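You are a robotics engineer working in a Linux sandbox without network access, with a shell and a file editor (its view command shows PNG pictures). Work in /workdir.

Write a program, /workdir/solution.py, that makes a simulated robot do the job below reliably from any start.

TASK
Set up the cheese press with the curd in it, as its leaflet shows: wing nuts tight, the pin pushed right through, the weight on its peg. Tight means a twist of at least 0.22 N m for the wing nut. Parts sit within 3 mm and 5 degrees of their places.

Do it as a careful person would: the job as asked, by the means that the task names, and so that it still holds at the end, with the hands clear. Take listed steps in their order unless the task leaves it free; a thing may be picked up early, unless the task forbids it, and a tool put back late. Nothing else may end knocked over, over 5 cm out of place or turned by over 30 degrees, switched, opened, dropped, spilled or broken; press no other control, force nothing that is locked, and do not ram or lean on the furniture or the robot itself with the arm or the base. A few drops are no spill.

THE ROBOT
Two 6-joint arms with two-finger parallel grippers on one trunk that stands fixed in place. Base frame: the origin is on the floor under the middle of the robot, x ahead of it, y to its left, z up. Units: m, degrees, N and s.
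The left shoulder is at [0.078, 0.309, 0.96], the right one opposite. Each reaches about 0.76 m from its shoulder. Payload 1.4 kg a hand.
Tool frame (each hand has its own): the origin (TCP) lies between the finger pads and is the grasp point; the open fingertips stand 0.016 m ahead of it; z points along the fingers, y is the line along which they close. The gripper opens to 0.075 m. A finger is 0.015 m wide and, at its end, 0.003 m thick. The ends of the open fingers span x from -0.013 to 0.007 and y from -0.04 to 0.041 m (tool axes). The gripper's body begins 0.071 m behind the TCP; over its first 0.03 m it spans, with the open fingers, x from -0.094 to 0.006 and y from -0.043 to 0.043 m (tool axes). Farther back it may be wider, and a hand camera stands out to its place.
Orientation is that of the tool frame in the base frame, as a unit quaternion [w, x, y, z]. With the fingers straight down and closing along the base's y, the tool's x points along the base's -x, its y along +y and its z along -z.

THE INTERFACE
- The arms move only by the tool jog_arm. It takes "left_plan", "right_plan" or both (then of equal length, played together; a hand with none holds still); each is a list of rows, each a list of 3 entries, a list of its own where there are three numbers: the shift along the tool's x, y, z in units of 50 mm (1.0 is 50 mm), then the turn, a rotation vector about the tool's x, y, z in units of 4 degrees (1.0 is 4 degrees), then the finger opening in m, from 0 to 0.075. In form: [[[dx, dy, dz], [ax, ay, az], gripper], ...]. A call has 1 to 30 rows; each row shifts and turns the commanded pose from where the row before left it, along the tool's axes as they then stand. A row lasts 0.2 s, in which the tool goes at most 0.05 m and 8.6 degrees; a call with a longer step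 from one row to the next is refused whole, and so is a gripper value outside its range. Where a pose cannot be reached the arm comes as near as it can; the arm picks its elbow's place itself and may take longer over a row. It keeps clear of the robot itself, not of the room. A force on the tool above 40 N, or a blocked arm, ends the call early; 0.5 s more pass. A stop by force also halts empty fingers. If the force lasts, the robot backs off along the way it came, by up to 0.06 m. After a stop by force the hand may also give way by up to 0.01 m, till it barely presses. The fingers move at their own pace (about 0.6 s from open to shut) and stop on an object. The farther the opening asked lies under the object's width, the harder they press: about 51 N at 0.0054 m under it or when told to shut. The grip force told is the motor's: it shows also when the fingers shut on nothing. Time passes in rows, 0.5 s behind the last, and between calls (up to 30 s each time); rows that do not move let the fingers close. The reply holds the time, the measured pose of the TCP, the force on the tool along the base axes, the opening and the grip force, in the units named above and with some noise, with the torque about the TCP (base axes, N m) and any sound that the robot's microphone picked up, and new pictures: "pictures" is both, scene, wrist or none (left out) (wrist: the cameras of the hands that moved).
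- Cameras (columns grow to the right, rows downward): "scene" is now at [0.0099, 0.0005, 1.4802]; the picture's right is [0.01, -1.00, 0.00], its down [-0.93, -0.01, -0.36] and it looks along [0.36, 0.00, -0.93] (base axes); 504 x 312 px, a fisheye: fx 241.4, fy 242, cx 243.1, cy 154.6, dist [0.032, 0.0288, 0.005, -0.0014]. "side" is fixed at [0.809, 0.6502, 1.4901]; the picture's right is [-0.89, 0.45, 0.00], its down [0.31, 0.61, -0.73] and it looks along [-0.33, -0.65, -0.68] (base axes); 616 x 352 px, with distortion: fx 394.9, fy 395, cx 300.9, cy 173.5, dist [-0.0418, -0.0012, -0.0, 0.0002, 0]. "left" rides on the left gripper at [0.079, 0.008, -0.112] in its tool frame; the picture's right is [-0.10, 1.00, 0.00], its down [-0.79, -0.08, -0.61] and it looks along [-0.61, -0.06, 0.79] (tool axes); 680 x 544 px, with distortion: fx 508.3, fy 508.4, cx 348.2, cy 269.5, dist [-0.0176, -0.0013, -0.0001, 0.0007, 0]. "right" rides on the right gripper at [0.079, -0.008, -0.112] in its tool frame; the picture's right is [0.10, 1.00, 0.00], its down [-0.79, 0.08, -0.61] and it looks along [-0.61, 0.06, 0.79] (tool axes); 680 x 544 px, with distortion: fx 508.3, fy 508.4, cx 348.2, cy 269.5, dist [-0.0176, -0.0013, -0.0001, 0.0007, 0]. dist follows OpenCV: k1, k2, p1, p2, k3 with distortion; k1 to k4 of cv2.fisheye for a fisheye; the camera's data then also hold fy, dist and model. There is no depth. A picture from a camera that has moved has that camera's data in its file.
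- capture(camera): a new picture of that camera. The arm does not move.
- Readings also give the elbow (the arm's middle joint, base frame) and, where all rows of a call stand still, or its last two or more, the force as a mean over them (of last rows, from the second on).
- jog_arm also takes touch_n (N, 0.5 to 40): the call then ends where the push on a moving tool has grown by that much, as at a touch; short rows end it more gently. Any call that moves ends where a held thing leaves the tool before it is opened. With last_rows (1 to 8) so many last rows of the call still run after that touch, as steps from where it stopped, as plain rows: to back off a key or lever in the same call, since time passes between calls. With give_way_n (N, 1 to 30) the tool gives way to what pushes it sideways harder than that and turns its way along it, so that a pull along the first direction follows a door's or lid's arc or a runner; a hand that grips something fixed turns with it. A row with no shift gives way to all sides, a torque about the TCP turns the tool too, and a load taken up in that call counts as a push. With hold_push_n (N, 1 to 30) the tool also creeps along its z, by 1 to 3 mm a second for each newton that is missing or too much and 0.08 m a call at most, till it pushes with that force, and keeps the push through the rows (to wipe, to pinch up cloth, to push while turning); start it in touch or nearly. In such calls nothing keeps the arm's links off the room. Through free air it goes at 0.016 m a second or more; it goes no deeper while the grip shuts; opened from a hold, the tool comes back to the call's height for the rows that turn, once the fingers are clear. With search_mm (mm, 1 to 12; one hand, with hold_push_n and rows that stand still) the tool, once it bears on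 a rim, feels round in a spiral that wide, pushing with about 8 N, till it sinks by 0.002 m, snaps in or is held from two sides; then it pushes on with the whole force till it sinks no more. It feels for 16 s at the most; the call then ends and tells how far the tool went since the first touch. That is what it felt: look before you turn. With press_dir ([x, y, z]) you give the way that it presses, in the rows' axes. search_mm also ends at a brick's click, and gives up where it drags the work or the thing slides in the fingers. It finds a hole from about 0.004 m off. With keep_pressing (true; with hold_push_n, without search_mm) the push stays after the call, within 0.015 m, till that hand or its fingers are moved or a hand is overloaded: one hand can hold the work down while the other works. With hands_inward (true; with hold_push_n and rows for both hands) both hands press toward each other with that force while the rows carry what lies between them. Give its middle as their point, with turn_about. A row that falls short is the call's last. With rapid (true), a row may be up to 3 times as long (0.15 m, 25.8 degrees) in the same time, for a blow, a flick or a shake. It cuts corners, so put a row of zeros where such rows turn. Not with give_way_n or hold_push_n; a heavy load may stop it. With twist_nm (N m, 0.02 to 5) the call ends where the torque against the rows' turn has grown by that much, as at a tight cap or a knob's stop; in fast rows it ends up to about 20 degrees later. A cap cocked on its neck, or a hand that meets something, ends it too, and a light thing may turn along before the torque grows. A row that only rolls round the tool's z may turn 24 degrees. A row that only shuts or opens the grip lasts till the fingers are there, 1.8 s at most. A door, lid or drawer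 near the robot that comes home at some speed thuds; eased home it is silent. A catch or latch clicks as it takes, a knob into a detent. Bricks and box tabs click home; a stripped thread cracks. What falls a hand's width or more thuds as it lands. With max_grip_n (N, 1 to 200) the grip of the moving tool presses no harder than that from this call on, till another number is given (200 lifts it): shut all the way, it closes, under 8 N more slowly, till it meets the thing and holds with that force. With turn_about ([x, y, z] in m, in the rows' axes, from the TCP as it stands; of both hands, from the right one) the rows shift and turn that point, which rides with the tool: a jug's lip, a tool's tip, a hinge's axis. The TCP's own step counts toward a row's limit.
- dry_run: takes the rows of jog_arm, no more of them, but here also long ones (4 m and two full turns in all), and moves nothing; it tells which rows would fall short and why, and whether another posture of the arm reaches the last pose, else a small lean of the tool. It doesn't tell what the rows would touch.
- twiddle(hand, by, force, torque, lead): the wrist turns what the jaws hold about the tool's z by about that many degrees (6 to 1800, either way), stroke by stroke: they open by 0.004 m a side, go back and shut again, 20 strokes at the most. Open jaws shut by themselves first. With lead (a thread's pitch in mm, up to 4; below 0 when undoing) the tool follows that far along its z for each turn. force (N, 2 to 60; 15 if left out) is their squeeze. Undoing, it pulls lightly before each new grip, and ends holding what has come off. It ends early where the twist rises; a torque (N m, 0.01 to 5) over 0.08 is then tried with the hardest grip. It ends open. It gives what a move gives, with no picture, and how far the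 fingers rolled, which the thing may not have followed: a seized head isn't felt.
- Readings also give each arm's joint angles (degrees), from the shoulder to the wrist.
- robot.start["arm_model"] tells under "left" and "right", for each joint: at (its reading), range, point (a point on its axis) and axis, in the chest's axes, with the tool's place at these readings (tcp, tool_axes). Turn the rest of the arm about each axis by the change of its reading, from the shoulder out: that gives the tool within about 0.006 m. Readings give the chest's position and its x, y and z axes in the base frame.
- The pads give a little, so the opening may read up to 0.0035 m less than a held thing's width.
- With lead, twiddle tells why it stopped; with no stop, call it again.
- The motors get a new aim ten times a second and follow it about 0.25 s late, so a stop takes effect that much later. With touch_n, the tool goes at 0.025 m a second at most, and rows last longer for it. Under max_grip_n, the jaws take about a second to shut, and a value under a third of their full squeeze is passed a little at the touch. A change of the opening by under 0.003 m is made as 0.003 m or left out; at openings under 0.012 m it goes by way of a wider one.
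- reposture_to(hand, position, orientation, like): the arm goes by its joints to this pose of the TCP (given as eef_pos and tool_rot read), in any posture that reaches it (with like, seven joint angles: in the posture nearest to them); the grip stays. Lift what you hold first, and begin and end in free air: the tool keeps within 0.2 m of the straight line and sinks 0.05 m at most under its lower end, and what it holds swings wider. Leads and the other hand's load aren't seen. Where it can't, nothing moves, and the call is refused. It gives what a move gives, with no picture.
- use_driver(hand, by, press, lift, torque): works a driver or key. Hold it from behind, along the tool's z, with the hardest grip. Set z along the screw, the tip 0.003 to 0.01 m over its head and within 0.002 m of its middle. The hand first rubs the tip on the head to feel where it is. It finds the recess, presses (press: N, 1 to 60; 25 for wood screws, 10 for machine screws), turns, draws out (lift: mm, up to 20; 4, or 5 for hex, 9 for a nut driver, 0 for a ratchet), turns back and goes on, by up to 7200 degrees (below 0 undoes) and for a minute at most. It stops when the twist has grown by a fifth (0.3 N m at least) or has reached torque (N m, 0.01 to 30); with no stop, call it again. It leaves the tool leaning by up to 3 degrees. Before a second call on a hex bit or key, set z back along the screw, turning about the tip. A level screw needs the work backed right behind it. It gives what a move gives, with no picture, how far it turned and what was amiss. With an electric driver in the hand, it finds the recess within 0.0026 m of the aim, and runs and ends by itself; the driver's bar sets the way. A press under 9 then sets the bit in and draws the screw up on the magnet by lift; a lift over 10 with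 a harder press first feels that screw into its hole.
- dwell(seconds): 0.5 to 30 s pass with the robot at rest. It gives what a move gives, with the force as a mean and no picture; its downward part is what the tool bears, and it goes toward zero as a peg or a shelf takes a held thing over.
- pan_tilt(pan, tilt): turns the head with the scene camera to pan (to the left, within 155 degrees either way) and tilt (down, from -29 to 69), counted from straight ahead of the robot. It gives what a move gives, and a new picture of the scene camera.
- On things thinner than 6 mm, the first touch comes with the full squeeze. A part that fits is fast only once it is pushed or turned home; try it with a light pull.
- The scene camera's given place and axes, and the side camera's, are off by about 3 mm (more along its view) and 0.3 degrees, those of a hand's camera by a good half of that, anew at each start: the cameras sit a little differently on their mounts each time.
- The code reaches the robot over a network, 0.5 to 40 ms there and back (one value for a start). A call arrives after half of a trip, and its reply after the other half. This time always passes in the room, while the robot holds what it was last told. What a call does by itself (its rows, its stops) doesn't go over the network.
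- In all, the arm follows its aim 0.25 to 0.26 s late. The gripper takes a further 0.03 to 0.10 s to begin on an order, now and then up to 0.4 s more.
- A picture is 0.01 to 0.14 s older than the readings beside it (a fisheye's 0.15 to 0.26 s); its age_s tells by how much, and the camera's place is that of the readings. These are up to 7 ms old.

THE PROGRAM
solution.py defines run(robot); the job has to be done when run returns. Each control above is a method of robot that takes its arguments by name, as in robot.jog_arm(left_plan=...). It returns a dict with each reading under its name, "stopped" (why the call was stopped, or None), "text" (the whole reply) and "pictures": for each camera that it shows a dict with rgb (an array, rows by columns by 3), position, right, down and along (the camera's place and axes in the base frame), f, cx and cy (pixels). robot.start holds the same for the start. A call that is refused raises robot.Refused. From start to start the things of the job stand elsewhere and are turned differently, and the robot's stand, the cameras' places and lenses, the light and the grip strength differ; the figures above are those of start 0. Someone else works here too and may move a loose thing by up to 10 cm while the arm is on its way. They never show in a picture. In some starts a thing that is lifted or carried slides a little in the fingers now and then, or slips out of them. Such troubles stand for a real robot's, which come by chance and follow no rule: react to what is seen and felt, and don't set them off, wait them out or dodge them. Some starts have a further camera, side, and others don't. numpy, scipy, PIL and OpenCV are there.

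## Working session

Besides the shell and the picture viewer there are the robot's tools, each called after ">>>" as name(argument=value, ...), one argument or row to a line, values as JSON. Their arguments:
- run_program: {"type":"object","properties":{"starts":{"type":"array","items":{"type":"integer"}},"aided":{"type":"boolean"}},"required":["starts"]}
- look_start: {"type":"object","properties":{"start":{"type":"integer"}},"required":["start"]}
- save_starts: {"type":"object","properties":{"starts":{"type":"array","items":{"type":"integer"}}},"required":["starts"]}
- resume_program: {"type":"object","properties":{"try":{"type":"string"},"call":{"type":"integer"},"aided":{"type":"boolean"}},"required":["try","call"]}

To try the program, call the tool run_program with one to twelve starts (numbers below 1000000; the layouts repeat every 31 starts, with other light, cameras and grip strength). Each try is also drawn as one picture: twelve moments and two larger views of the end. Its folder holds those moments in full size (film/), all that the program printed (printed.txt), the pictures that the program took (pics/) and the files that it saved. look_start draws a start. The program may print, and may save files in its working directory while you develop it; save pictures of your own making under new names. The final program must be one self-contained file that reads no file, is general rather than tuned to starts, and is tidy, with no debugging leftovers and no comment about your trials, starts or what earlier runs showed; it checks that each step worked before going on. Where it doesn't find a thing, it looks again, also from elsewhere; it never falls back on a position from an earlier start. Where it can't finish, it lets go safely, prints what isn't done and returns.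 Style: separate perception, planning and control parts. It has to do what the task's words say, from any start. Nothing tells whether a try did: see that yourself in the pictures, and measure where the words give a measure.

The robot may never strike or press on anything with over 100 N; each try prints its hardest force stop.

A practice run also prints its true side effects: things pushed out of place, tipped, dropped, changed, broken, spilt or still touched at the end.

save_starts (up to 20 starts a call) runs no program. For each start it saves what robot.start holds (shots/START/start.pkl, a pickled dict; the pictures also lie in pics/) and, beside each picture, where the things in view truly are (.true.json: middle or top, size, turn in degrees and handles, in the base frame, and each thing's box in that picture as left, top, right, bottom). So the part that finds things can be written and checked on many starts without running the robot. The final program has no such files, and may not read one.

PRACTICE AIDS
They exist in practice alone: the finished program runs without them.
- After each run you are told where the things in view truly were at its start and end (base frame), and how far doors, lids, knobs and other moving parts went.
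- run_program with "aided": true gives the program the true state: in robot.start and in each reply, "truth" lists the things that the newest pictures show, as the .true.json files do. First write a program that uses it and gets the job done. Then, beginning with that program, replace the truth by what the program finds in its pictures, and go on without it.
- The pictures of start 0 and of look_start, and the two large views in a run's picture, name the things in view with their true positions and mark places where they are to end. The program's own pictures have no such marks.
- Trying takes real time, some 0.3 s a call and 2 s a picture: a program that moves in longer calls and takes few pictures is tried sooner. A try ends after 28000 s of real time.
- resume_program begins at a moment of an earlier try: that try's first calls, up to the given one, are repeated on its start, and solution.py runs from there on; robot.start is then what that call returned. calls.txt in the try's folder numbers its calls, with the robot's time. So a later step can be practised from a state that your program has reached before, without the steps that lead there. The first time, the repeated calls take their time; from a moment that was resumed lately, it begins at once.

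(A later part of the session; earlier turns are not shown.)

```bash
cd /workdir && export OMP_NUM_THREADS=1 OPENBLAS_NUM_THREADS=1 && python - <<'E'
import sys; sys.path.insert(0,'dev')
from ed import *
sub('80','''            pin.assume(pin.local() @ turn(Z * 30 * DEG), ROLLED, arm.hand, pin.pivot)
''','''            roll = turn(Z * 30 * DEG)
            pin.assume(pin.local() @ roll, ROLLED, arm.hand, pin.pivot)
            docking.home = docking.home @ roll
''')
sub('70','''        path = self.reaching(turn(unit(force) * angles[:, None], centre) @ tool)
''','''        path = self.chain.solve(turn(unit(force) * angles[:, None], centre) @ tool)
        path = path[self.chain.spare(path) > -2 * DEG]
''')
sub('52','''       *[Pinch((x, 0, 8), Y, 17, 3, 2.5 + abs(x), 5, exact=not x) for x in (0, 3)],
''','''       *[Pinch((x, 0, 8), Y, 17, 3, 2.5 + x, 5, exact=False) for x in (0, 3)], Pinch((0, 0, 8), Y, 17, 3, 9, 5),
''')
E
grep -n "inspect lever\|catch lever\|rake\|plan lever\|plan NONE\|!!" runs/073_start183/log.txt | tail -40; echo; grep -n "inspect lever\|rake\|plan lever\|plan NONE\|!!" runs/073_start184/log.txt | tail -50; diff tmp/src_073/52* src/52*; diff tmp/src_073/26* src/26*; diff <(sed '/dev harness/,$d' runs/073_start183/solution.py) <(cat src/*) | head -80
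```

```text
752:2304   v303 catch lever 0.64 moved [-7.3 -4.3 -5.9]
754:2308   v304 catch lever 0.72 moved [0.9 1.5 0.5]
756:2311   v305 catch lever 0.75 moved [ 0.3  1.8 -0.5]
758:2314   v306 catch lever 0.62 moved [-0.7 -2.8 -3.4]
760:2318   v307 catch lever 0.63 moved [-13.3   2.8   0.4]
762:2329   v308 catch lever 0.65 moved [-3.7 -1.9  2.1]
763:2329 inspect lever True at [ 701.9 -301.4  760. ] yaw 88.4 tilt 41.0
764:2329 plan lever right pinch 54 cost 29.4 tilt 36 -> stage
765:2361   v309 catch lever 0.49 moved [ 2.3 -1.8 -0.2]
767:2366   v310 catch lever 0.70 moved [-3.9 -0.4  5.2]
769:2370   v311 catch lever 0.60 moved [ 0.9 -0.5  5. ]
771:2374   v312 catch lever 0.65 moved [-0.  -0.   0.2]
772:2374 !! While fitting the lever: the right arm does not reach <fetch>pick>reach_for>stroke>reaching>.
774:2395   v313 catch lever 0.84 moved [-0.   1.9  0. ]
775:2395 inspect lever True at [ 715.8 -301.6  747. ] yaw 87.6 tilt 90.0
776:2395 plan NONE
777:2395 rake lever right cost 46.8 at [94.7 10.8 41. ] way [-39.6  -5.4   0. ] q [ 3.  73.2 59.2 -1.5 86.3 87. ] tilt 50
778:2428   v314 catch lever 0.83 moved [-6.1  0.9  0.7]
780:2430   v315 catch lever 0.75 moved [ 0.2  1.1 -0.6]
782:2433   v316 catch lever 0.79 moved [-0.1 -0.5  0.5]
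785:2441   v317 catch lever 0.68 moved [-4.4 -0.8 -1. ]
787:2446   v318 catch lever 0.79 moved [-4.7 -0.7 -1.6]
789:2449   v319 catch lever 0.79 moved [0.2 0.1 0.9]
791:2451   v320 catch lever 0.69 moved [-0.1 -0.3 -0.9]
796:2469 inspect lever True at [ 665.7 -302.7  747.4] yaw 94.4 tilt 89.7
797:2469 plan NONE
798:2469 rake NONE
799:2469 !! While fitting the lever: no hand can take the lever <fetch>.
802:2520   v323 catch lever 0.39 moved [ 7.7 -4.1 -7.8]
803:2520 inspect lever True at [ 646.7 -301.8  761.9] yaw -87.3 tilt 40.3
804:2520 plan lever right pinch 15 cost 11.6 tilt 40 -> stage
805:2545   v324 catch lever 0.69 moved [-15.9  -3.6   0.9]
807:2552 inspect lever True at [ 667.  -304.8  747.6] yaw 94.1 tilt 89.2
808:2552 plan NONE
809:2552 rake NONE
810:2552 !! While fitting the lever: no hand can take the lever <fetch>.
812:2605 inspect lever True at [ 666.8 -304.8  747. ] yaw 94.3 tilt 90.0
813:2605 plan NONE
814:2605 rake NONE
815:2605 !! While fitting the lever: no hand can take the lever <fetch>.

800:2362 inspect lever True at [ 729.3 -276.6  764.6] yaw 83.6 tilt 18.0
801:2362 plan lever right pinch 41 cost 19.8 tilt 57 -> stage
819:2411 inspect lever True at [ 738.3 -278.4  747. ] yaw 85.8 tilt 90.0
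820:2411 plan lever right pinch 18 cost 34.1 tilt 53 -> stage
849:2479 !! While fitting the lever: the lever is not in the hand as it should be <fetch>pick>.
852:2502 inspect lever True at [ 755.1 -280.2  747. ] yaw 85.2 tilt 90.0
853:2502 plan NONE
854:2502 rake lever right cost 34.5 at [94.9 10.8 40.9] way [-79.1 -12.3   0. ] q [ 13.6  86.5  46.2 -16.2  94.1 -87.6] tilt 65
877:2603 inspect lever True at [ 736.8 -280.7  747. ] yaw 120.2 tilt 90.0
878:2603 plan lever right pinch 83 cost 53.8 tilt 28 -> stage
879:2603 rake lever right cost 9.8 at [80.2 15.  24.8] way [-79.2 -11.3   0. ] q [ 13.1  67.5  63.2  10.8  92.9 -85.9] tilt 40
897:2690 inspect lever True at [ 731.6 -278.5  747.6] yaw 120.9 tilt 89.5
898:2690 plan lever right pinch 83 cost 48.8 tilt 28 -> stage
899:2690 rake lever right cost 9.3 at [80.2 15.  24.8] way [-79.2 -11.6   0. ] q [ 13.4  66.   66.2   9.4  93.  -85.9] tilt 40
909:2754 inspect lever True at [ 688.7 -254.9  747.3] yaw 153.4 tilt 90.1
910:2754 plan lever right pinch 85 cost 35.1 tilt 26 -> stage
924:2819 inspect lever True at [ 608.9 -123.6  747.4] yaw -139.5 tilt 90.1
925:2819 plan lever right pinch 41 cost 21.3 tilt 23 -> stage
948:2868 !! While fitting the lever: the fingers do not get round the lever <fetch>pick>reach_for>.
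951:2894 inspect lever True at [ 609.4 -125.5  748.3] yaw -139.6 tilt 90.7
952:2894 plan lever right pinch 42 cost 22.1 tilt 28 -> stage
968:2937 !! While fitting the lever: a move was stopped: stopped in row 5 (right hand): the held thing left the tool; the commanded pose is now the measured one <fetch>put_down>move>travel>send>.
975:2984 inspect lever False at [ 615.6 -420.3  770.2] yaw 63.7 tilt 18.0
977:2999 inspect lever False at [ 615.6 -420.3  770.2] yaw 63.7 tilt 18.0
981:3072 inspect lever True at [ 612.3 -165.2  747.1] yaw -153.4 tilt 90.0
982:3072 plan lever right pinch 41 cost 17.3 tilt 23 -> stage
1013:3172 inspect lever True at [ 505.9 -423.1  769. ] yaw 143.7 tilt 0.0
1014:3172 plan lever right pinch 1 cost 1.7 tilt 8
1122:3473 !! While fitting the lever: the lever does not go into its place <insert>.
1129:3515 inspect lever True at [ 514.3 -406.7  769.1] yaw 158.2 tilt 0.0
1130:3515 plan lever right pinch 1 cost 1.6 tilt 8
1206:3771 !! While pushing through the pin: the left arm does not reach <checks>install>insert_pin>start_pin>wriggle>twist_pin>wriggle_rows>reaching>.
1225:4002 !! While pushing through the pin: the pin is not to be seen <checks>install>fetch>find>.
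1238:4226 !! While pushing through the pin: the pin is not to be seen <checks>install>fetch>find>.
1248:4434 !! While pushing through the pin: the pin is not to be seen <checks>install>fetch>find>.
1259:4648 !! While pushing through the pin: the pin is not to be seen <checks>install>fetch>find>.
64c64
<        *[Pinch((x, 0, 8), Y, 17, 3, 2.5 + abs(x), 5, exact=not x) for x in (0, 3)],
---
>        *[Pinch((x, 0, 8), Y, 17, 3, 2.5 + x, 5, exact=False) for x in (0, 3)], Pinch((0, 0, 8), Y, 17, 3, 9, 5),
1765c1765
<        *[Pinch((x, 0, 8), Y, 17, 3, 2.5 + abs(x), 5, exact=not x) for x in (0, 3)],
---
>        *[Pinch((x, 0, 8), Y, 17, 3, 2.5 + x, 5, exact=False) for x in (0, 3)], Pinch((0, 0, 8), Y, 17, 3, 9, 5),
2528c2528,2529
<         path = self.reaching(turn(unit(force) * angles[:, None], centre) @ tool)
---
>         path = self.chain.solve(turn(unit(force) * angles[:, None], centre) @ tool)
>         path = path[self.chain.spare(path) > -2 * DEG]
3078c3079,3081
<             pin.assume(pin.local() @ turn(Z * 30 * DEG), ROLLED, arm.hand, pin.pivot)
---
>             roll = turn(Z * 30 * DEG)
>             pin.assume(pin.local() @ roll, ROLLED, arm.hand, pin.pivot)
>             docking.home = docking.home @ roll
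3471,3472d3473
< 
< 
```

```bash
cd /workdir && export OMP_NUM_THREADS=1 OPENBLAS_NUM_THREADS=1 && sed -n 795,801p runs/073_start184/log.txt; sed -n 745,751p runs/073_start183/log.txt; grep -n "inspect lever" -B1 runs/072_start152*/log.txt | head -20; cat > tmp/loc.py <<'E'
import sys; sys.path.insert(0,'/workdir/dev')
from cks import *
import time
for f in sys.argv[1:]:
    sc,views,free,seen,_=undump(f); t=free[-1]; t0=time.time()
    def st(): return f'{t.middle()/MM} yaw {np.arctan2(t.pose()[1,0], t.pose()[0,0])/DEG:.1f} tilt {angle_between(t.pose()[:3,2], Z)/DEG:.1f} fit {sc.fit(t,views):.2f}'
    a=st(); r=sc.locate(t,views,0.04)
    print(f[-20:],len(views),a,'->',st(),f'r {r:.2f} {time.time()-t0:.1f}s',flush=True)
E
python - <<'E'
import sys; sys.path.insert(0,'dev')
from ed import *
cut('24','    def turned_over(','    def find(','''    def turned_over(self, thing):
        """Poses with much the same outline as a thing's own.

        The lever is slid to where its peg fits, too; and if it seems to lean, it may be lying on its side close by.
        """
        middle, angle = thing.shape.solids[0].corners.mean(axis=0), (90 if thing.kind == "nut" else 180) * DEG
        pose, along = thing.pose(), np.linspace(-0.04, 0.04, 33) if thing.kind == "lever" else [0]
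        starts = [(pose, [0])]
        if thing.kind == "lever" and np.abs(pose[2, 1:3]).max() < np.cos(8 * DEG):
            rolled = turn(align(pose[:3, 1], Z), carry(pose, middle)) @ pose
            starts.append((self.laid_flat("lever", rolled), np.linspace(-0.024, 0.024, 17)))
        for (start, across), axis in itertools.product(starts, FLIPS.get(thing.kind, ())):
            poses = start @ turn(axis * angle, middle) @ shift(grid(along, [0], across))
            yield poses[np.argmax(self.score(thing.shape, poses, self.sheets)[0])]

''')
E
./build.sh dev/harness.py dev/x_run.py; cat dev/hlib.py | head -20; python tmp/loc.py runs/073_start183/v302.pkl runs/073_start183/v308.pkl runs/073_start183/v323.pkl
```

```text
2334   v316 plunger fit 0.57/0.00 lift 3.3/35 aside [0.3 2.  0. ] tilt 0.5 inhand [ 0.7  0.2 -1.2][-0.2 -1.3  0.7] base [ 0.6 -1.7  0.4]
2340   v317 plunger fit 0.57/0.00 lift 1.0/35 aside [0.2 1.4 0. ] tilt 0.2 inhand [ 0.7  0.1 -1.4][-0.2 -1.1  0.8] base [ 0.2 -1.7  0.5]
2346 confirm plunger True fit 0.57 local [  0.4   0.3 -18.7]
2349 == CK 13plunger call 1177 cpu 559
2362     anchor right moved [ 3.1 -0.6  0.3] lag [ 0.1  0.6 -1.5] [ 0.2  0.2 -0.9]
2362 inspect lever True at [ 729.3 -276.6  764.6] yaw 83.6 tilt 18.0
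2362 plan lever right pinch 41 cost 19.8 tilt 57 -> stage
2249   grip right gap 0.0 force 19.3
2257 !! While fitting the lever: the lever is not in the hand as it should be <fetch>pick>.
2267 inspect base True at [383.3 -10.6 817.5] yaw 105.5 tilt 0.0
2279   v302 catch lever 0.63 moved [-2.1  0.7  3.5]
2279 inspect lever True at [ 703.9 -299.1  761.3] yaw 88.9 tilt 25.4
2279 plan lever right pinch 41 cost 18.8 tilt 50 -> stage
2304     anchor right moved [0.2 0.2 0.2] lag [ 0.1 -1.9  0. ] [ 0.1 -1.8 -0.1]
58-304   v18 catch lever 0.79 moved [ 3.3 -2.4 -3.1]
59:304 inspect lever True at [ 692.7 -303.7  743.8] yaw 88.1 tilt 90.7
--
72-370   v23 catch lever 0.58 moved [-0.8 -1.5  5.8]
73:370 inspect lever True at [ 617.  -317.2  766.9] yaw 97.3 tilt 47.8
--
77-399   v25 catch lever 0.73 moved [-0.5  1.4 -1. ]
78:399 inspect lever True at [ 622.5 -321.8  753.2] yaw 96.4 tilt 93.6
--
90-466 inspect base True at [413.3 -10.  817.5] yaw 110.6 tilt 0.0
91:480 inspect lever True at [ 637.5 -316.6  747. ] yaw 96.9 tilt 90.0
--
104-541   v34 catch lever 0.53 moved [-1.7  9.6 -0.4]
105:541 inspect lever True at [ 624.2 -316.4  760.6] yaw 96.7 tilt 40.4
--
111-567   v37 catch lever 0.45 moved [0.4 0.1 0.1]
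112:567 inspect lever True at [ 627.5 -310.7  759. ] yaw 96.4 tilt 37.6
"""Sets up the cheese press as its leaflet shows.

The file has five parts: geometry (shapes of the parts and of the robot), perception (where things
are), planning (how to take and place them), control (moving the arms) and the job itself.
Poses are 4x4 matrices; lengths are metres unless a table of sizes says millimetres.
"""
import contextlib
import functools
import itertools

import cv2
import numpy as np
from scipy.sparse.csgraph import dijkstra
from scipy.spatial import ConvexHull
from scipy.spatial.distance import cdist
from scipy.spatial.transform import Rotation

MM = 0.001
DEG = np.pi / 180
X, Y, Z = np.eye(3)
73_start183/v302.pkl 2 [ 703.9 -299.1  757.6] yaw 88.9 tilt 25.4 fit 0.63 -> [ 714.2 -301.7  747. ] yaw 88.0 tilt 90.0 fit 0.79 r 0.79 1.5s
73_start183/v308.pkl 2 [ 701.9 -301.4  760. ] yaw 88.4 tilt 41.0 fit 0.65 -> [ 713.7 -300.8  748.4] yaw 88.6 tilt 89.2 fit 0.87 r 0.87 1.9s
73_start183/v323.pkl 2 [ 646.7 -301.8  760.8] yaw -87.3 tilt 40.3 fit 0.39 -> [ 649.1 -306.4  763.9] yaw -87.0 tilt 43.0 fit 0.46 r 0.57 2.7s
```

```bash
cd /workdir && export OMP_NUM_THREADS=1 OPENBLAS_NUM_THREADS=1 && d=$(ls -d runs/072_start152*); python tmp/loc.py $d/v023.pkl $d/v034.pkl $d/v037.pkl; python dev/hv.py 073_start183 323:130 072_start152 23:130 34:130 37:130
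```

```text
72_start152/v023.pkl 2 [ 617.  -317.2  766.9] yaw 97.3 tilt 47.8 fit 0.58 -> [ 637.  -312.9  747. ] yaw 97.1 tilt 90.0 fit 0.82 r 0.82 1.8s
72_start152/v034.pkl 2 [ 624.2 -316.4  760.6] yaw 96.7 tilt 40.4 fit 0.53 -> [ 637.7 -315.8  747.8] yaw 97.0 tilt 89.3 fit 0.80 r 0.82 1.6s
72_start152/v037.pkl 2 [ 627.5 -310.7  759. ] yaw 96.4 tilt 37.6 fit 0.45 -> [ 636.3 -312.5  747. ] yaw 96.9 tilt 90.0 fit 0.82 r 0.83 2.2s
```

View /workdir/tmp/a.png

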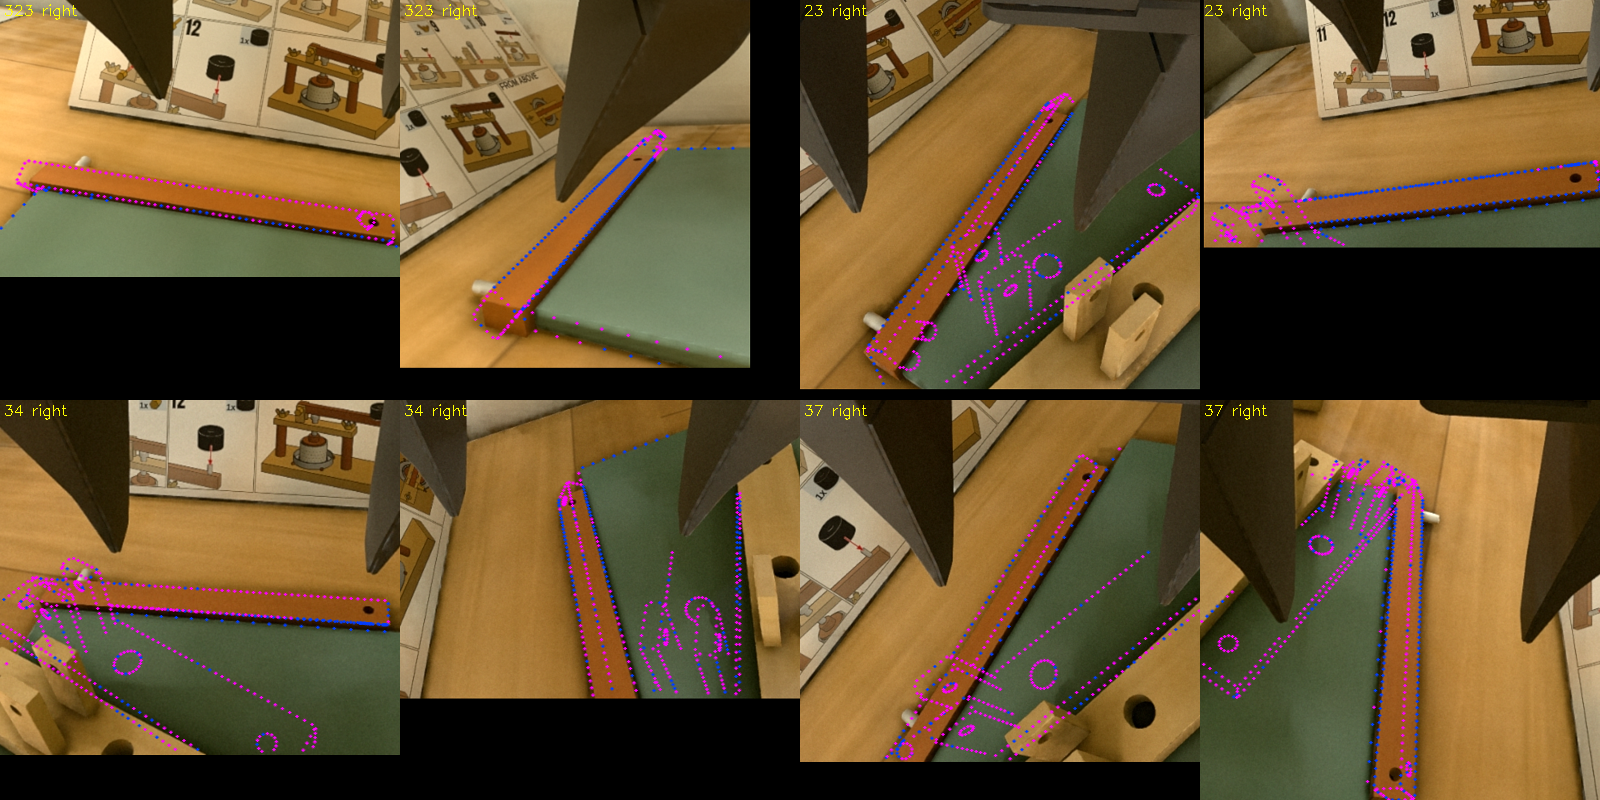

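```bash
cd /workdir && export OMP_NUM_THREADS=1 OPENBLAS_NUM_THREADS=1 && grep -n '"board"' src/10* | head -3; sed -n 722,750p runs/073_start183/log.txt | cut -c1-170; echo; sed -n 40,140p runs/072_start152*/log.txt | grep -v "stroke\|catch" | cut -c1-200
```

```text
26:    "board": Shape([box(both(160), both(130), (0, 10), "green", soft=2)], step=10),
58:FLAT = ("board", "base", "holder")
68:         "pin": [Y, Z], "weight": [-Z, X], "board": [-Z], "base": [-Z], "holder": [-Z]}
2151     stroke 8 miss [ 0.5  0.2 -0.3]
2151   v291 plunger fit 0.56/0.47 lift 42.0/35 aside [ 0.3 -0.5  0. ] tilt 1.2 inhand [-0.1 -0.3 -0.3][-0.2  0.8  0.3] base [-0.2  0.4  0.1]
2155     stroke 0 miss [-0.   0.   0.1]
2158     scrub
2158   v292 plunger fit 0.50/0.50 lift 31.4/35 aside [0.8 0.5 0. ] tilt 0.5 inhand [ 0.  -0.3 -0.6][-0.3  1.2  0.5] base [-0.1  0.9  0.1]
2163   v293 plunger fit 0.52/0.45 lift 28.3/35 aside [0.  0.2 0. ] tilt 0.1 inhand [-0.3 -0.4 -0.2][-0.2  1.4  0.4] base [-0.2  0.6 -0. ]
2170   v294 plunger fit 0.55/0.36 lift 7.4/35 aside [-0.7 -0.5  0. ] tilt 1.6 inhand [ 0.7 -0.2 -1.4][-0.2  0.4  0.3] base [-0.6  0.9  0.2]
2175   v295 catch plunger 0.49 moved [ 0.1 -0.1 -0.1]
2175   v296 plunger fit 0.52/0.24 lift 3.4/35 aside [ 0.1 -0.7  0. ] tilt 0.4 inhand [ 0.2 -0.2 -0.9][-0.3  1.4  0.5] base [-0.9  0.3  0.2]
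2180   v297 plunger fit 0.51/0.32 lift 1.0/35 aside [-0.5 -0.8  0. ] tilt 1.1 inhand [ 1.  -0.2 -1.8][-0.3  0.4  0.4] base [-1.1  0.3  0.1]
2186 confirm plunger True fit 0.62 local [ -0.2  -0.5 -18.3]
2189 == CK 13plunger call 1117 cpu 553
2199 inspect lever True at [ 695.3 -299.3  747. ] yaw 88.2 tilt 90.0
2199 plan lever right pinch 51 cost 54.5 tilt 24 -> stage
2231   v298 catch lever 0.80 moved [-1.5  0.7 -0.4]
2233     stroke 28 miss [ 1.9 -0.2  1.4]
2233   v299 catch lever 0.81 moved [-1.4 -0.9 -0.2]
2236     stroke 28 miss [-1.5 -0.6 -0.3]
2236   v300 catch lever 0.78 moved [1.8 0.5 0.3]
2238     stroke 0 miss [-0.2 -1.9  3.3]
2247     settle [-0.1 -0.   1.8]
2247   v301 catch lever 0.68 moved [ 0.8  0.4 -0.5]
2247   reach True miss [-1.  -1.7 -1.9]
2249   grip right gap 0.0 force 19.3
2257 !! While fitting the lever: the lever is not in the hand as it should be <fetch>pick>.
2267 inspect base True at [383.3 -10.6 817.5] yaw 105.5 tilt 0.0
2279   v302 catch lever 0.63 moved [-2.1  0.7  3.5]
2279 inspect lever True at [ 703.9 -299.1  761.3] yaw 88.9 tilt 25.4
2279 plan lever right pinch 41 cost 18.8 tilt 50 -> stage

228   reach True miss [0.1 0.3 0.3]
232   grip right gap 7.7 force 21.7
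235     haul miss [-5.7 -9.8 -9.3] tip [ 454.6 -152.5  775.3]
252 inspect base True at [410.6 -32.3 817.5] yaw 110.2 tilt 0.0
252 drag left rod 52 way [ 3.1 29.8  0. ] cost 6.6 z 60 from [410.6 -32.3] 110.2 to [412.1  -3.1] 108.2
269   reach True miss [-1.   0.2  0.9]
272   grip left gap 7.7 force 22.0
274     haul miss [ 3.4 -1.  -4.4] tip [401.8  49.6 781. ]
291 inspect base True at [413.1  -9.9 817.5] yaw 110.7 tilt 0.0
294 == CK 3reach call 129 cpu 70
304 inspect lever True at [ 692.7 -303.7  743.8] yaw 88.1 tilt 90.7
304 plan NONE
304 rake lever right cost 112.5 at [94.5 10.9 40.9] way [-79.3 -10.9   0. ] q [ 12.7  70.3  57.3  13.1  93.1 -86.3] tilt 40
349     settle [ 0.   0.1 -0.2]
349   reach True miss [-1.3 -0.3  1.3]
352     haul miss [-1.8  0.1  0.4] tip [ 720.  -202.2  746.2]
356     haul miss [ 8.7  2.1 -0.8] tip [ 651.7 -210.8  745.5]
370 inspect lever True at [ 617.  -317.2  766.9] yaw 97.3 tilt 47.8
370 plan lever right pinch 13 cost 15.7 tilt 48 -> stage
386   reach False miss [ -4.    4.  -60.7]
399 inspect lever True at [ 622.5 -321.8  753.2] yaw 96.4 tilt 93.6
399 plan lever right pinch 69 cost 50.1 tilt 19 -> stage
443   reach True miss [-0.   0.5 -2.8]
446   grip right gap 0.0 force 0.1
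454 !! While lever: the lever is not in the hand as it should be <pick>.
466 inspect base True at [413.3 -10.  817.5] yaw 110.6 tilt 0.0
480 inspect lever True at [ 637.5 -316.6  747. ] yaw 96.9 tilt 90.0
480 plan NONE
480 rake lever right cost 113.6 at [-82.1  15.   24.9] way [-78.9  12.9   0. ] q [ -4.3  63.5  60.1  32.   92.2 -85.5] tilt 25
521   reach True miss [ 0.5  0.2 -1.3]
523     haul miss [-4.1  0.7 -0.7] tip [ 649.5 -391.8  751. ]
527     haul miss [ 4.8 -4.3 -4.1] tip [ 580.1 -383.9  747.9]
541 inspect lever True at [ 624.2 -316.4  760.6] yaw 96.7 tilt 40.4
541 plan lever right pinch 18 cost 22.1 tilt 25 -> stage
555   reach False miss [ -5.   -0.  -42.8]
567 inspect lever True at [ 627.5 -310.7  759. ] yaw 96.4 tilt 37.6
567 plan lever right pinch 11 cost 30.4 tilt 38 -> stage
596   reach True miss [ 1.3  1.1 -0.8]
599   grip right gap 0.0 force 12.4
607 !! While lever: the lever is not in the hand as it should be <pick>.
615 inspect base True at [412.4 -10.9 817.5] yaw 110.5 tilt 0.0
621 END False 2
```

```bash
cd /workdir && cat src/50*
```

```text
# ======================================================================================
# Planning
# ======================================================================================

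GRAZE = -0.005


class Space:
    """The room as one arm has to keep clear of it.

    The table and the things that are seen from close by may be come nearer to: gaps to them count
    threefold. What topples easily gets more room. The other arm may be given further postures that it is going to take.
    """

    FAR = 0.04
    TRAVEL = np.array([0.5, 0.5, 0.4, 0.25, 0.2, 0.13])

    def __init__(self, scene, hand, postures, without=(), close=(), later=()):
        self.scene, self.limb, self.nearer = scene, postures[hand].limb, 3 if close else 1
        self.chain, self.postures = self.limb.chain, postures
        other = postures[other_than(hand)]
        self.other = other.limb.chain, np.array([other.joints(), *later])
        self.bodies = [(t.shape, t.pose(postures),
                        0.7 if t.topples() else self.nearer if t in close or t.kind in FLAT else 1)
                       for t in scene.things if t.parent != hand and t not in without]

    def distance(self, points):
        """How far the points are from everything, up to FAR."""
        flat = points.reshape(-1, 3)
        gaps = np.minimum(self.scene.room_distance(flat, self.nearer), self.FAR)
        low, high = flat.min(axis=0) - self.FAR, flat.max(axis=0) + self.FAR
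        for shape, pose, factor in self.bodies:
            corners, far = carry(pose, shape.corners), self.FAR / factor
            first, last = corners.min(axis=0), corners.max(axis=0)
            if np.all(first < high) and np.all(last > low):
                near = np.flatnonzero(np.all((flat > first - far) & (flat < last + far), axis=1))
                gaps[near] = np.minimum(gaps[near], factor * shape.distance(carry(inverse(pose), flat[near])))
        return gaps.reshape(points.shape[:-1])

    def arm_room(self, joints):
        """Room round the forearm and wrist; the other arm is given a wide berth."""
        centres, radii = self.chain.balls(joints)
        apart = self.chain.apart(joints, *self.other).min(axis=1) - 0.03
        gaps, low = self.scene.room_distance(centres), centres[..., 2] < TABLE_TOP + 0.32
        for shape, pose, _ in self.bodies:
            near = low & (norm(centres - carry(pose, shape.middle)) < shape.reach + 0.1)
            if near.any():
                gaps[near] = np.minimum(gaps[near], shape.distance(carry(inverse(pose), centres[near])) - 0.012)
        return np.minimum(apart, np.min(gaps - radii, axis=-1))

    def rod_room(self, tools):
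        """Room between the palm and the rods, which are thin enough to pass between its probes."""
        rods = grid(RODS, [0], np.linspace(DECK, ROD_TOP - 4, 12)) * MM
        return np.min([factor * (PALM.distance(carry(inverse(tools) @ pose, rods)).min(axis=-1) - 0.004)
                       for shape, pose, factor in self.bodies if shape is SHAPES["base"]] + [np.ones(len(tools))], 0)

    def room(self, joints, probes, shares=1):
        """The least gap at each posture; probes are points in the tool frame, and these shares of their gaps count."""
        gaps = [np.zeros(0)]
        for batch in np.array_split(joints, 1 + len(joints) * len(probes) // 60000) if len(joints) else ():
            tools = self.chain.tool(batch)
            gaps.append(np.min([np.min(self.distance(carry(tools, probes)) * shares, axis=-1), self.rod_room(tools),
                                self.arm_room(batch)], axis=0))
        return np.concatenate(gaps)

    def retreats(self, joints):
        """Postures with the hand drawn back, higher up and nearer to the shoulder."""
        tool = self.chain.tool(joints)
        inward = unit((self.chain.foot - tool[:3, 3]) * [1, 1, 0])
        ways = (0.05, 0, 0), (0.1, 0.03, 0), (0.1, 0, 20), (0.17, 0.06, 15), (0.24, 0.08, 30)
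        tools = [shift(Z * up + inward * back) @ turn(np.cross(Z, inward) * swing * DEG, tool[:3, 3]) @ tool
                 for up, back, swing in ways]
        tools += [shift(Z * up) @ tool @ shift(-Z * back) for up, back in ((0, 0.05), (0, 0.09), (0.05, 0.08))]
        raised = np.r_[joints[0], np.array([15, 75, 55, 90]) * DEG, joints[5]]
        found = np.vstack([self.chain.solve(np.array(tools)), raised])
        return found[self.chain.spare(found) > 2 * DEG]

    def detours(self, joints, probes):
        """Free postures scattered round one."""
        found = joints + self.scene.rng.normal(0, np.linspace(0.02, 0.14, 150)[:, None], (150, 6)) / self.TRAVEL
        found = found[self.chain.spare(found) > 2 * DEG]
        return at_most(found[self.room(found, probes) > 0.015], 14)[0]

    def route(self, first, last, probes, margins=(0.018, 0.007), detours=()):
        """Postures to pass on the shortest free way between two, or None."""
        stops = np.array([first, last, *self.retreats(first), *self.retreats(last), *detours])
        ends, spare = self.chain.tool(stops[:2])[:, :3, 3], self.room(stops[:2], probes) - 2 * MM
        travel = np.abs(stops[:, None] - stops) @ self.TRAVEL

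        @functools.cache
        def free(leg, margin):
            path = np.linspace(*stops[list(leg)], int(travel[leg] / 0.015) + 2)
            away = norm(self.chain.tool(path)[:, None, :3, 3] - ends)
            return np.all(self.room(path, probes) > np.minimum(margin, np.min(spare + 11 * margin * away, axis=1)))

        for margin in margins:
            lengths = travel + 0.03
            while (before := dijkstra(lengths, indices=0, return_predecessors=True)[1])[1] >= 0:
                way = [1]
                while way[0]:
                    way.insert(0, before[way[0]])
                blocked = next((leg for leg in zip(way, way[1:]) if not free(leg, margin)), None)
                if not blocked:
                    return list(stops[way[1:]])
                lengths[blocked] = np.inf
        return None


def hand_probes(gap, load=None):
    """Points on the hand, and on the thing that it holds, in the tool frame."""
    (palm, _), *fingers = hand_bodies(np.eye(4), gap)
    points = [thinned(palm.sparse, 0.022), palm.solids[0].corners, palm.solids[-1].corners]
    points += [carry(pose, shape.sparse) for shape, pose in fingers]
    points += [carry(pose, shape.edges[shape.edges[:, 0, 2] > -0.015, 0]) for shape, pose in fingers]
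    return np.vstack(points + ([carry(load.local(), load.shape.sparse)] if load else []))


def effort(first, last):
    return np.abs(last - first) @ [1, 1, 1, 0.7, 0.7, 0.5]


def aimed_postures(limb, targets, distances, rng, wide=0.15):
    """Reachable postures whose hand camera looks at the targets from these distances."""
    count, chain = len(targets), limb.chain
    bearing = np.arctan2(*(targets - chain.foot)[:, 1::-1].T)
    yaw, pitch, lean = rng.uniform([-110, -30, -35], [110, 45, 35], (count, 3)).T * DEG
    axes = tool_axes(bearing + yaw, pitch, lean)
    mount = limb.camera.local()
    rays = unit(rng.uniform([-wide, -0.42, 1], [wide, -0.1, 1], (count, 3)))
    offsets = mount[:3, 3] + distances[:, None] * spin(mount, rays)
    joints = chain.solve(pose_of(axes, targets - (axes @ offsets[..., None])[..., 0]))
    radius = norm((chain.tool(np.nan_to_num(joints))[:, :3, 3] - chain.foot)[:, :2])
    return joints[(chain.spare(joints) > 7 * DEG) & (radius > 0.25) & (np.abs(joints[:, 0]) < 75 * DEG)]


def sight(limb, lens, joints, points):
    """How well the open hand's camera shows each point from each posture, 0 to 1, and from where."""
    tools = limb.chain.tool(joints)
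    cameras = tools @ limb.camera.local()
    local = carry(inverse(cameras), points)
    pixels = lens.project(local)
    mask = lens.covered([(shape, inverse(limb.camera.local()) @ pose)
                         for shape, pose in hand_bodies(np.eye(4), WIDE_OPEN)], 12)
    shown = lens.shows(pixels, 25) & (sample(mask, pixels, cv2.INTER_NEAREST) == 0)
    return shown * np.minimum(1, (0.33 / norm(local)) ** 2), unit(cameras[:, None, :3, 3] - points)


def survey_postures(space, lens, cells, start, count, rng):
    """Postures whose pictures together show the cells, from more than one side."""
    targets = cells[rng.integers(len(cells), size=4000)]
    joints = aimed_postures(space.limb, targets, rng.uniform(0.3, 0.48, len(targets)), rng)[:500]
    joints = joints[space.room(joints, hand_probes(WIDE_OPEN)) > 0.025]
    quality, ways = sight(space.limb, lens, joints, cells)
    quality = quality * np.clip(1.5 * ways[..., 2], 0, 1)
    chosen, want = [], np.ones(quality.shape)
    for _ in range(count):
        best = np.argmax(np.sum(quality * want, axis=1))
        alike = np.exp(-(angle_between(ways, ways[best]) / (20 * DEG)) ** 2)
        want *= 1 - np.sqrt(quality[best]) * (0.6 + 0.35 * alike)
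        chosen.append(joints[best])
    ordered = [start]
    while chosen:
        ordered.append(chosen.pop(int(np.argmin(effort(ordered[-1], np.array(chosen))))))
    return ordered[1:]


def viewpoints(space, lens, points, screens, eyes, rng, distances=(0.22, 0.33)):
    """Postures that show the points past the screens, the best first; they look across the eyes' way."""
    middle, count = points.mean(axis=0), 4000
    joints = aimed_postures(space.limb, np.tile(middle, (count, 1)), rng.uniform(*distances, count), rng, 0.45)
    cameras = space.chain.tool(joints) @ space.limb.camera.local()
    joints = joints[(space.arm_room(joints) > 0.03) & ((cameras[:, 0, 3] > 0.18) | (cameras[:, 2, 3] > 1))][:500]
    if not len(joints):
        return joints
    quality, ways = sight(space.limb, lens, joints, points)
    places = (space.chain.tool(joints) @ space.limb.camera.local())[:, :3, 3]
    merit = np.clip(4 * ways[:, 0, 2], 0, 1) / norm(places - middle) ** 0.7
    for eye in eyes:
        merit *= np.minimum(np.sin(angle_between(places - middle, eye - middle)), 0.93) + 0.05
    best = np.argsort(-merit * quality.mean(axis=1))[:300]
    best = best[space.room(joints[best], hand_probes(WIDE_OPEN)) > 0.03][:50]
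    shown = [np.mean(quality[i] * in_sight(points, places[i], screens, 2 * MM)) for i in best]
    return joints[best[np.argsort(-merit[best] * np.square(shown))]]
```

```bash
cd /workdir && export OMP_NUM_THREADS=1 OPENBLAS_NUM_THREADS=1 && sed -n 852,925p runs/073_start184/log.txt | cut -c1-160; sed -n 777,797p runs/073_start183/log.txt | cut -c1-160; cat dev/x_run.py; ls dev; sed -n '/dev harness/,$p' runs/072_start152*/solution.py | tail -40; grep -n "def topples" -A6 src/20*
```

```text
2502 inspect lever True at [ 755.1 -280.2  747. ] yaw 85.2 tilt 90.0
2502 plan NONE
2502 rake lever right cost 34.5 at [94.9 10.8 40.9] way [-79.1 -12.3   0. ] q [ 13.6  86.5  46.2 -16.2  94.1 -87.6] tilt 65
2538   v338 catch lever 0.68 moved [ 0.4  1.1 -2.8]
2541     stroke 28 miss [0.1 3.2 1.8]
2541   v339 catch lever 0.66 moved [ 0.1  0.6 -0.2]
2544     stroke 28 miss [-2.   0.6 -0.6]
2544   v340 catch lever 0.58 moved [-0.5 -0.   0.2]
2547     stroke 0 miss [ 1.7 -0.5  1.8]
2556     settle [ 0.5 -0.1  2.7]
2556   v341 catch lever 0.53 moved [-5.4  5.9 -0.8]
2562     stroke 28 miss [ 1.4  1.  -1.9]
2562   v342 catch lever 0.46 moved [18.6  0.8  1.5]
2566     stroke 28 miss [-1.7 -1.   0.9]
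2566   v343 catch lever 0.40 moved [ -2.8 -10.8   6. ]
2572     stroke 28 miss [-0.7 -4.6  0.9]
2572   v344 catch lever 0.34 moved [-5.5 -1.3  7.5]
2576     stroke 28 miss [-0.9  2.2 -3.1]
2576   v345 catch lever 0.33 moved [-1.5  1.9  1.2]
2581     stroke 0 miss [1.  2.3 1.9]
2581   v346 catch lever 0.39 moved [-1.8  1.6 -0.1]
2581   reach True miss [ 0.7 -1.   1.8]
2584     haul miss [ -3.7   0.9 -14.5] tip [ 735.3 -184.2  759.2]
2588     haul miss [ -8.5  -1.  -22.5] tip [ 651.4 -198.4  750.7]
2603   v347 catch lever 0.78 moved [ 5.5 -1.6  0. ]
2603 inspect lever True at [ 736.8 -280.7  747. ] yaw 120.2 tilt 90.0
2603 plan lever right pinch 83 cost 53.8 tilt 28 -> stage
2603 rake lever right cost 9.8 at [80.2 15.  24.8] way [-79.2 -11.3   0. ] q [ 13.1  67.5  63.2  10.8  92.9 -85.9] tilt 40
2638   v348 catch lever 0.65 moved [-4.7  2.7 -3.2]
2642     stroke 28 miss [-1.9  2.6  0. ]
2642   v349 catch lever 0.65 moved [-0.  0. -0.]
2644     stroke 28 miss [-0.4 -0.1 -0.2]
2644   v350 catch lever 0.64 moved [ 0.1 -0.2  0. ]
2647     stroke 0 miss [-2.  -0.8 -1.3]
2655     settle [-1.4 -1.1 -2.2]
2655   v351 catch lever 0.61 moved [-0.3 -0.2  0.1]
2660     stroke 28 miss [-0.  -0.6  1.4]
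2660   v352 catch lever 0.66 moved [ 0.1  0.3 -0.1]
2663     stroke 0 miss [1.8 0.6 2. ]
2667     settle [-0.4  0.5 -0.3]
2667   v353 catch lever 0.60 moved [-0.6  0.2  0.1]
2667   reach True miss [ 0.  -0.1 -0.1]
2670     haul miss [2.3 0.2 3.8] tip [ 697.7 -203.6  753.4]
2674     haul miss [ 1.2 -1.  -9.3] tip [ 617.2 -216.1  740.2]
2686     anchor right moved [ 3.4 -1.1  2.1] lag [-0.4  0.5 -1.3] [-0.3  0.2 -0.6]
2690 inspect lever True at [ 731.6 -278.5  747.6] yaw 120.9 tilt 89.5
2690 plan lever right pinch 83 cost 48.8 tilt 28 -> stage
2690 rake lever right cost 9.3 at [80.2 15.  24.8] way [-79.2 -11.6   0. ] q [ 13.4  66.   66.2   9.4  93.  -85.9] tilt 40
2726   v354 catch lever 0.66 moved [-1.1  0.4 -0.8]
2728     stroke 28 miss [-0.7 -1.1 -0.8]
2728   v355 catch lever 0.63 moved [-0.4 -0.6 -0.3]
2732     stroke 0 miss [ 0.6  0.6 -1. ]
2732   v356 catch lever 0.54 moved [-0.4 -0.3  0.1]
2732   reach True miss [-0.6 -0.   0.8]
2734     haul miss [2.8 1.3 3.2] tip [ 697.5 -202.7  753.6]
2738     haul miss [ 7.2  5.8 -0.9] tip [ 623.  -209.5  749.7]
2754   v357 catch board 0.63 moved [-24.8 -11.9  -0.1]
2754 inspect lever True at [ 688.7 -254.9  747.3] yaw 153.4 tilt 90.1
2754 plan lever right pinch 85 cost 35.1 tilt 26 -> stage
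2786   v358 catch lever 0.76 moved [ 0.7 -0.1 -0.7]
2788     stroke 28 miss [-1.7  2.1 -0.2]
2788   v359 catch lever 0.76 moved [-0.3 -0.2 -0. ]
2791     stroke 28 miss [ 0.9 -0.2 -0.4]
2791   v360 catch lever 0.78 moved [ 0.5 -0.3 -0.3]
2793     stroke 0 miss [-1.  -0.3 -0.5]
2793   v361 catch lever 0.80 moved [-0.7  0.4  0.5]
2793   reach True miss [ 0.2 -0.7  0.7]
2795   grip right gap 21.1 force 39.6
2797   v362 catch lever 0.73 moved [-1.8  0.  -1.8]
2802     stroke 16 miss [-1.3 -1.5 -1. ]
2802   v363 lever fit 0.68 moved [0.6 0.4 0. ]
2805     stroke 0 miss [-0.3  0.4  1.4]
2819 inspect lever True at [ 608.9 -123.6  747.4] yaw -139.5 tilt 90.1
2819 plan lever right pinch 41 cost 21.3 tilt 23 -> stage
2395 rake lever right cost 46.8 at [94.7 10.8 41. ] way [-39.6  -5.4   0. ] q [ 3.  73.2 59.2 -1.5 86.3 87. ] tilt 50
2428   v314 catch lever 0.83 moved [-6.1  0.9  0.7]
2430     stroke 28 miss [ 0.9 -1.9  2.6]
2430   v315 catch lever 0.75 moved [ 0.2  1.1 -0.6]
2433     stroke 28 miss [ 0.1 -0.5 -0.1]
2433   v316 catch lever 0.79 moved [-0.1 -0.5  0.5]
2435     stroke 0 miss [0.9 0.1 3.5]
2441     settle [ 0.2 -0.5  0.4]
2441   v317 catch lever 0.68 moved [-4.4 -0.8 -1. ]
2446     stroke 28 miss [ 2.3 -1.1  4.6]
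2446   v318 catch lever 0.79 moved [-4.7 -0.7 -1.6]
2449     stroke 28 miss [-1.1 -0.6 -1.7]
2449   v319 catch lever 0.79 moved [0.2 0.1 0.9]
2451     stroke 0 miss [0.4 0.9 0.1]
2451   v320 catch lever 0.69 moved [-0.1 -0.3 -0.9]
2451   reach True miss [0.7 0.8 0.7]
2453     haul miss [-0.  -0.3  0.2] tip [ 718.5 -207.6  745.9]
2456     haul miss [3.4 3.1 0.1] tip [ 682.4 -209.5  746. ]
2469   v321 catch board 0.85 moved [-15.7  -6.1  -0. ]
2469 inspect lever True at [ 665.7 -302.7  747.4] yaw 94.4 tilt 89.7
2469 plan NONE
UNTIL = 99
def run(robot):
    job, label, extra = begin(robot); steps = job.steps()[:UNTIL]
    while job.done < len(steps) and job.attempt(*steps[job.done]):
        job.done += 1; checkpoint(f'{job.done}{steps[job.done - 1][0].split()[-1]}')
    say('END', job.done, 'of', len(steps), 'mishaps', job.mishaps)
cks.py
dry.py
ds.py
ed.py
fake.py
harness.py
hlib.py
hv.py
lib.py
plot.py
viz.py
x_cache.py
x_ctl.py
x_ctl2.py
x_ctl3.py
x_ctl4.py
x_ctl5.py
x_guard.py
x_lever.py
x_nut.py
x_nut2.py
x_pin.py
x_pin2.py
x_run.py
x_survey.py
x_t.py
xlib.py
trace(Rig, 'stroke', lambda s, r, arm, st, tool, short=0: f'    stroke {short/MM:.0f} miss {(carry(arm.tool(), st.focus) - carry(st.before(tool, short), st.focus))/MM}')
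trace(Hands, 'screw', lambda s, r, nut, take, a: f'screw {r} angle {a/DEG:.0f} gap {nut.local()[2,3]/MM - BRIDGE_TOP:.2f}')
trace(Rig, 'wind', lambda s, r, arm, *a: f'    wind {r} read {s.reading[arm.hand + "_wrist_torque"][2]} q6 {arm.joints()[5] / DEG:.1f}')
trace(Rig, 'scrub', lambda s, r, *a: '    scrub')
trace(Scene, 'review', lambda s, r, v: 'review ' + ', '.join(f'{t.kind} {(t.middle()/MM).round().astype(int)} {s.fit(t, v):.2f}' for t in s.loose() if t.kind != 'board'))
trace(Hands, 'watch', lambda s, r, *a, **k: '' if r else '  NO VIEWPOINT')
import traceback as _tb
def _where(self): return self.args[0] + ' <' + '>'.join(f.name for f in _tb.extract_tb(self.__traceback__)[2:] if f.name != 'g') + '>'
Trouble.__str__ = _where
trace(Scene, 'discover', lambda s, r, t, g, v: f'discover {t.kind} {r} views {len(v)} fit {s.fit(t, v):.2f} tint {s.tint(t, v):.2f} local {t.local()[:3, 3] / MM}')
_anchor = Rig.anchor
def _anchored(self, arm):
    before, lag = arm.tool(), arm.friction.droop() + arm.aim - arm.posture.read; _anchor(self, arm)
    say(f'    anchor {arm.hand} moved', (arm.tool() - before)[:3, 3] / MM, 'lag', lag[:3] / DEG, (arm.friction.droop() + arm.aim - arm.posture.read)[:3] / DEG)
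Rig.anchor = _anchored
trace(Job, 'take_round', lambda s, r, part, p: f'round {part.kind} {r.hand} width {r.pinch.width / MM:.1f} cost {r.cost:.1f} tilt {angle_between((part.pose() @ r.take)[:3, 2], -Z)/DEG:.0f}')
trace(Rig, 'glide', lambda s, r, arm, *a: 0.03 < arm.opening < arm.gap - 0.001 and f'    closing {arm.opening / MM:.1f} gap {arm.gap / MM:.1f} force {s.reading[arm.hand + "_gripper_force"]}')
trace(Hands, 'examine', lambda s, r, seat: r and seat.kind == 'weight' and f'weight aside {carry(inverse(seat.thing.parent.parent.parent.pose()), seat.thing.middle()) / MM}')
Error.centre = np.zeros(6)
_tri = Scene.triangulate
def _trid(self, thing, earlier, views):
    d = _S['job'].hands.docking; p = views[-1].postures; a = np.r_[d.offsets(p)[1][0] + d.offsets(p)[0][0] * d.seat.way]; t = p[thing.parent].pose()
    _tri(self, thing, earlier, views); m = thing.middle(p); w = next(v for v in views if v.camera is earlier.camera) if len(views) > 1 else views[0]
    say('  cross', _S['last'], f'angle {angle_between(earlier.pose()[:3, 3] - m, w.pose()[:3, 3] - m) / DEG:.0f} from', a / MM, 'to', (d.offsets(p)[1][0] + d.offsets(p)[0][0] * d.seat.way) / MM, 'tool', (p[thing.parent].pose() - t)[:3, 3] / MM)
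Scene.triangulate = _trid
trace(Hands, 'peer', lambda s, r, *a: f'peer {(r[:, :2] / MM).tolist() and (r[:, :2] / MM).ravel()}')
trace(Raking, 'best', lambda s, r: f'rake {s.thing.kind} {s.hand} cost {r[0].cost:.1f} at {carry(r[0].take, s.TIP) / MM} way {np.ravel(r[1]) / MM} q {s.space.chain.solve(s.thing.pose() @ r[0].take) / DEG} tilt {angle_between((s.thing.pose() @ r[0].take)[:3, 2], -Z)/DEG:.0f}')
trace(Rig, 'haul', lambda s, r, arm, a, b, *k: f'    haul miss {(arm.tool() - b)[:3, 3] / MM} tip {carry(arm.tool(), Z * FINGERTIP) / MM}')
def run(robot):
    job, label, extra = begin(robot); steps = job.steps()[:3]; Job.TRIES = 2; h, sc = job.hands, job.scene
    while job.done < len(steps) and job.attempt(*steps[job.done]):
        job.done += 1; checkpoint(f'{job.done}{steps[job.done - 1][0].split()[-1]}')
    def step():
        goal = goal_of(seat_of('lever'), sc.all('base')[0].pose() @ seat_of('bridge').pose)
        for _ in range(5):
            t = job.find('lever', np.zeros(3)); take, g = Mover(sc, h.parked(), t).plan(goal); R = Raking(sc, h.parked(), t)
            if R.better_than(take): h.rake(t, *R.best()); continue
            if g.exact: return say('DIRECT')
            if h.pick(t, take): h.put_down(h.arms[take.hand], g)
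    say('END', job.attempt('lever', step), job.mishaps)
87:    def topples(self):
88-        return self.kind in ("pillar", "plunger") and not self.parent and abs(self.guess[2, 2]) > 0.9
89-
90-    def play(self):
91-        """How far from its place a seated part may be seen."""
92-        return 0.0025 + 1.5 * self.error.spread[:3].max()
93-
```

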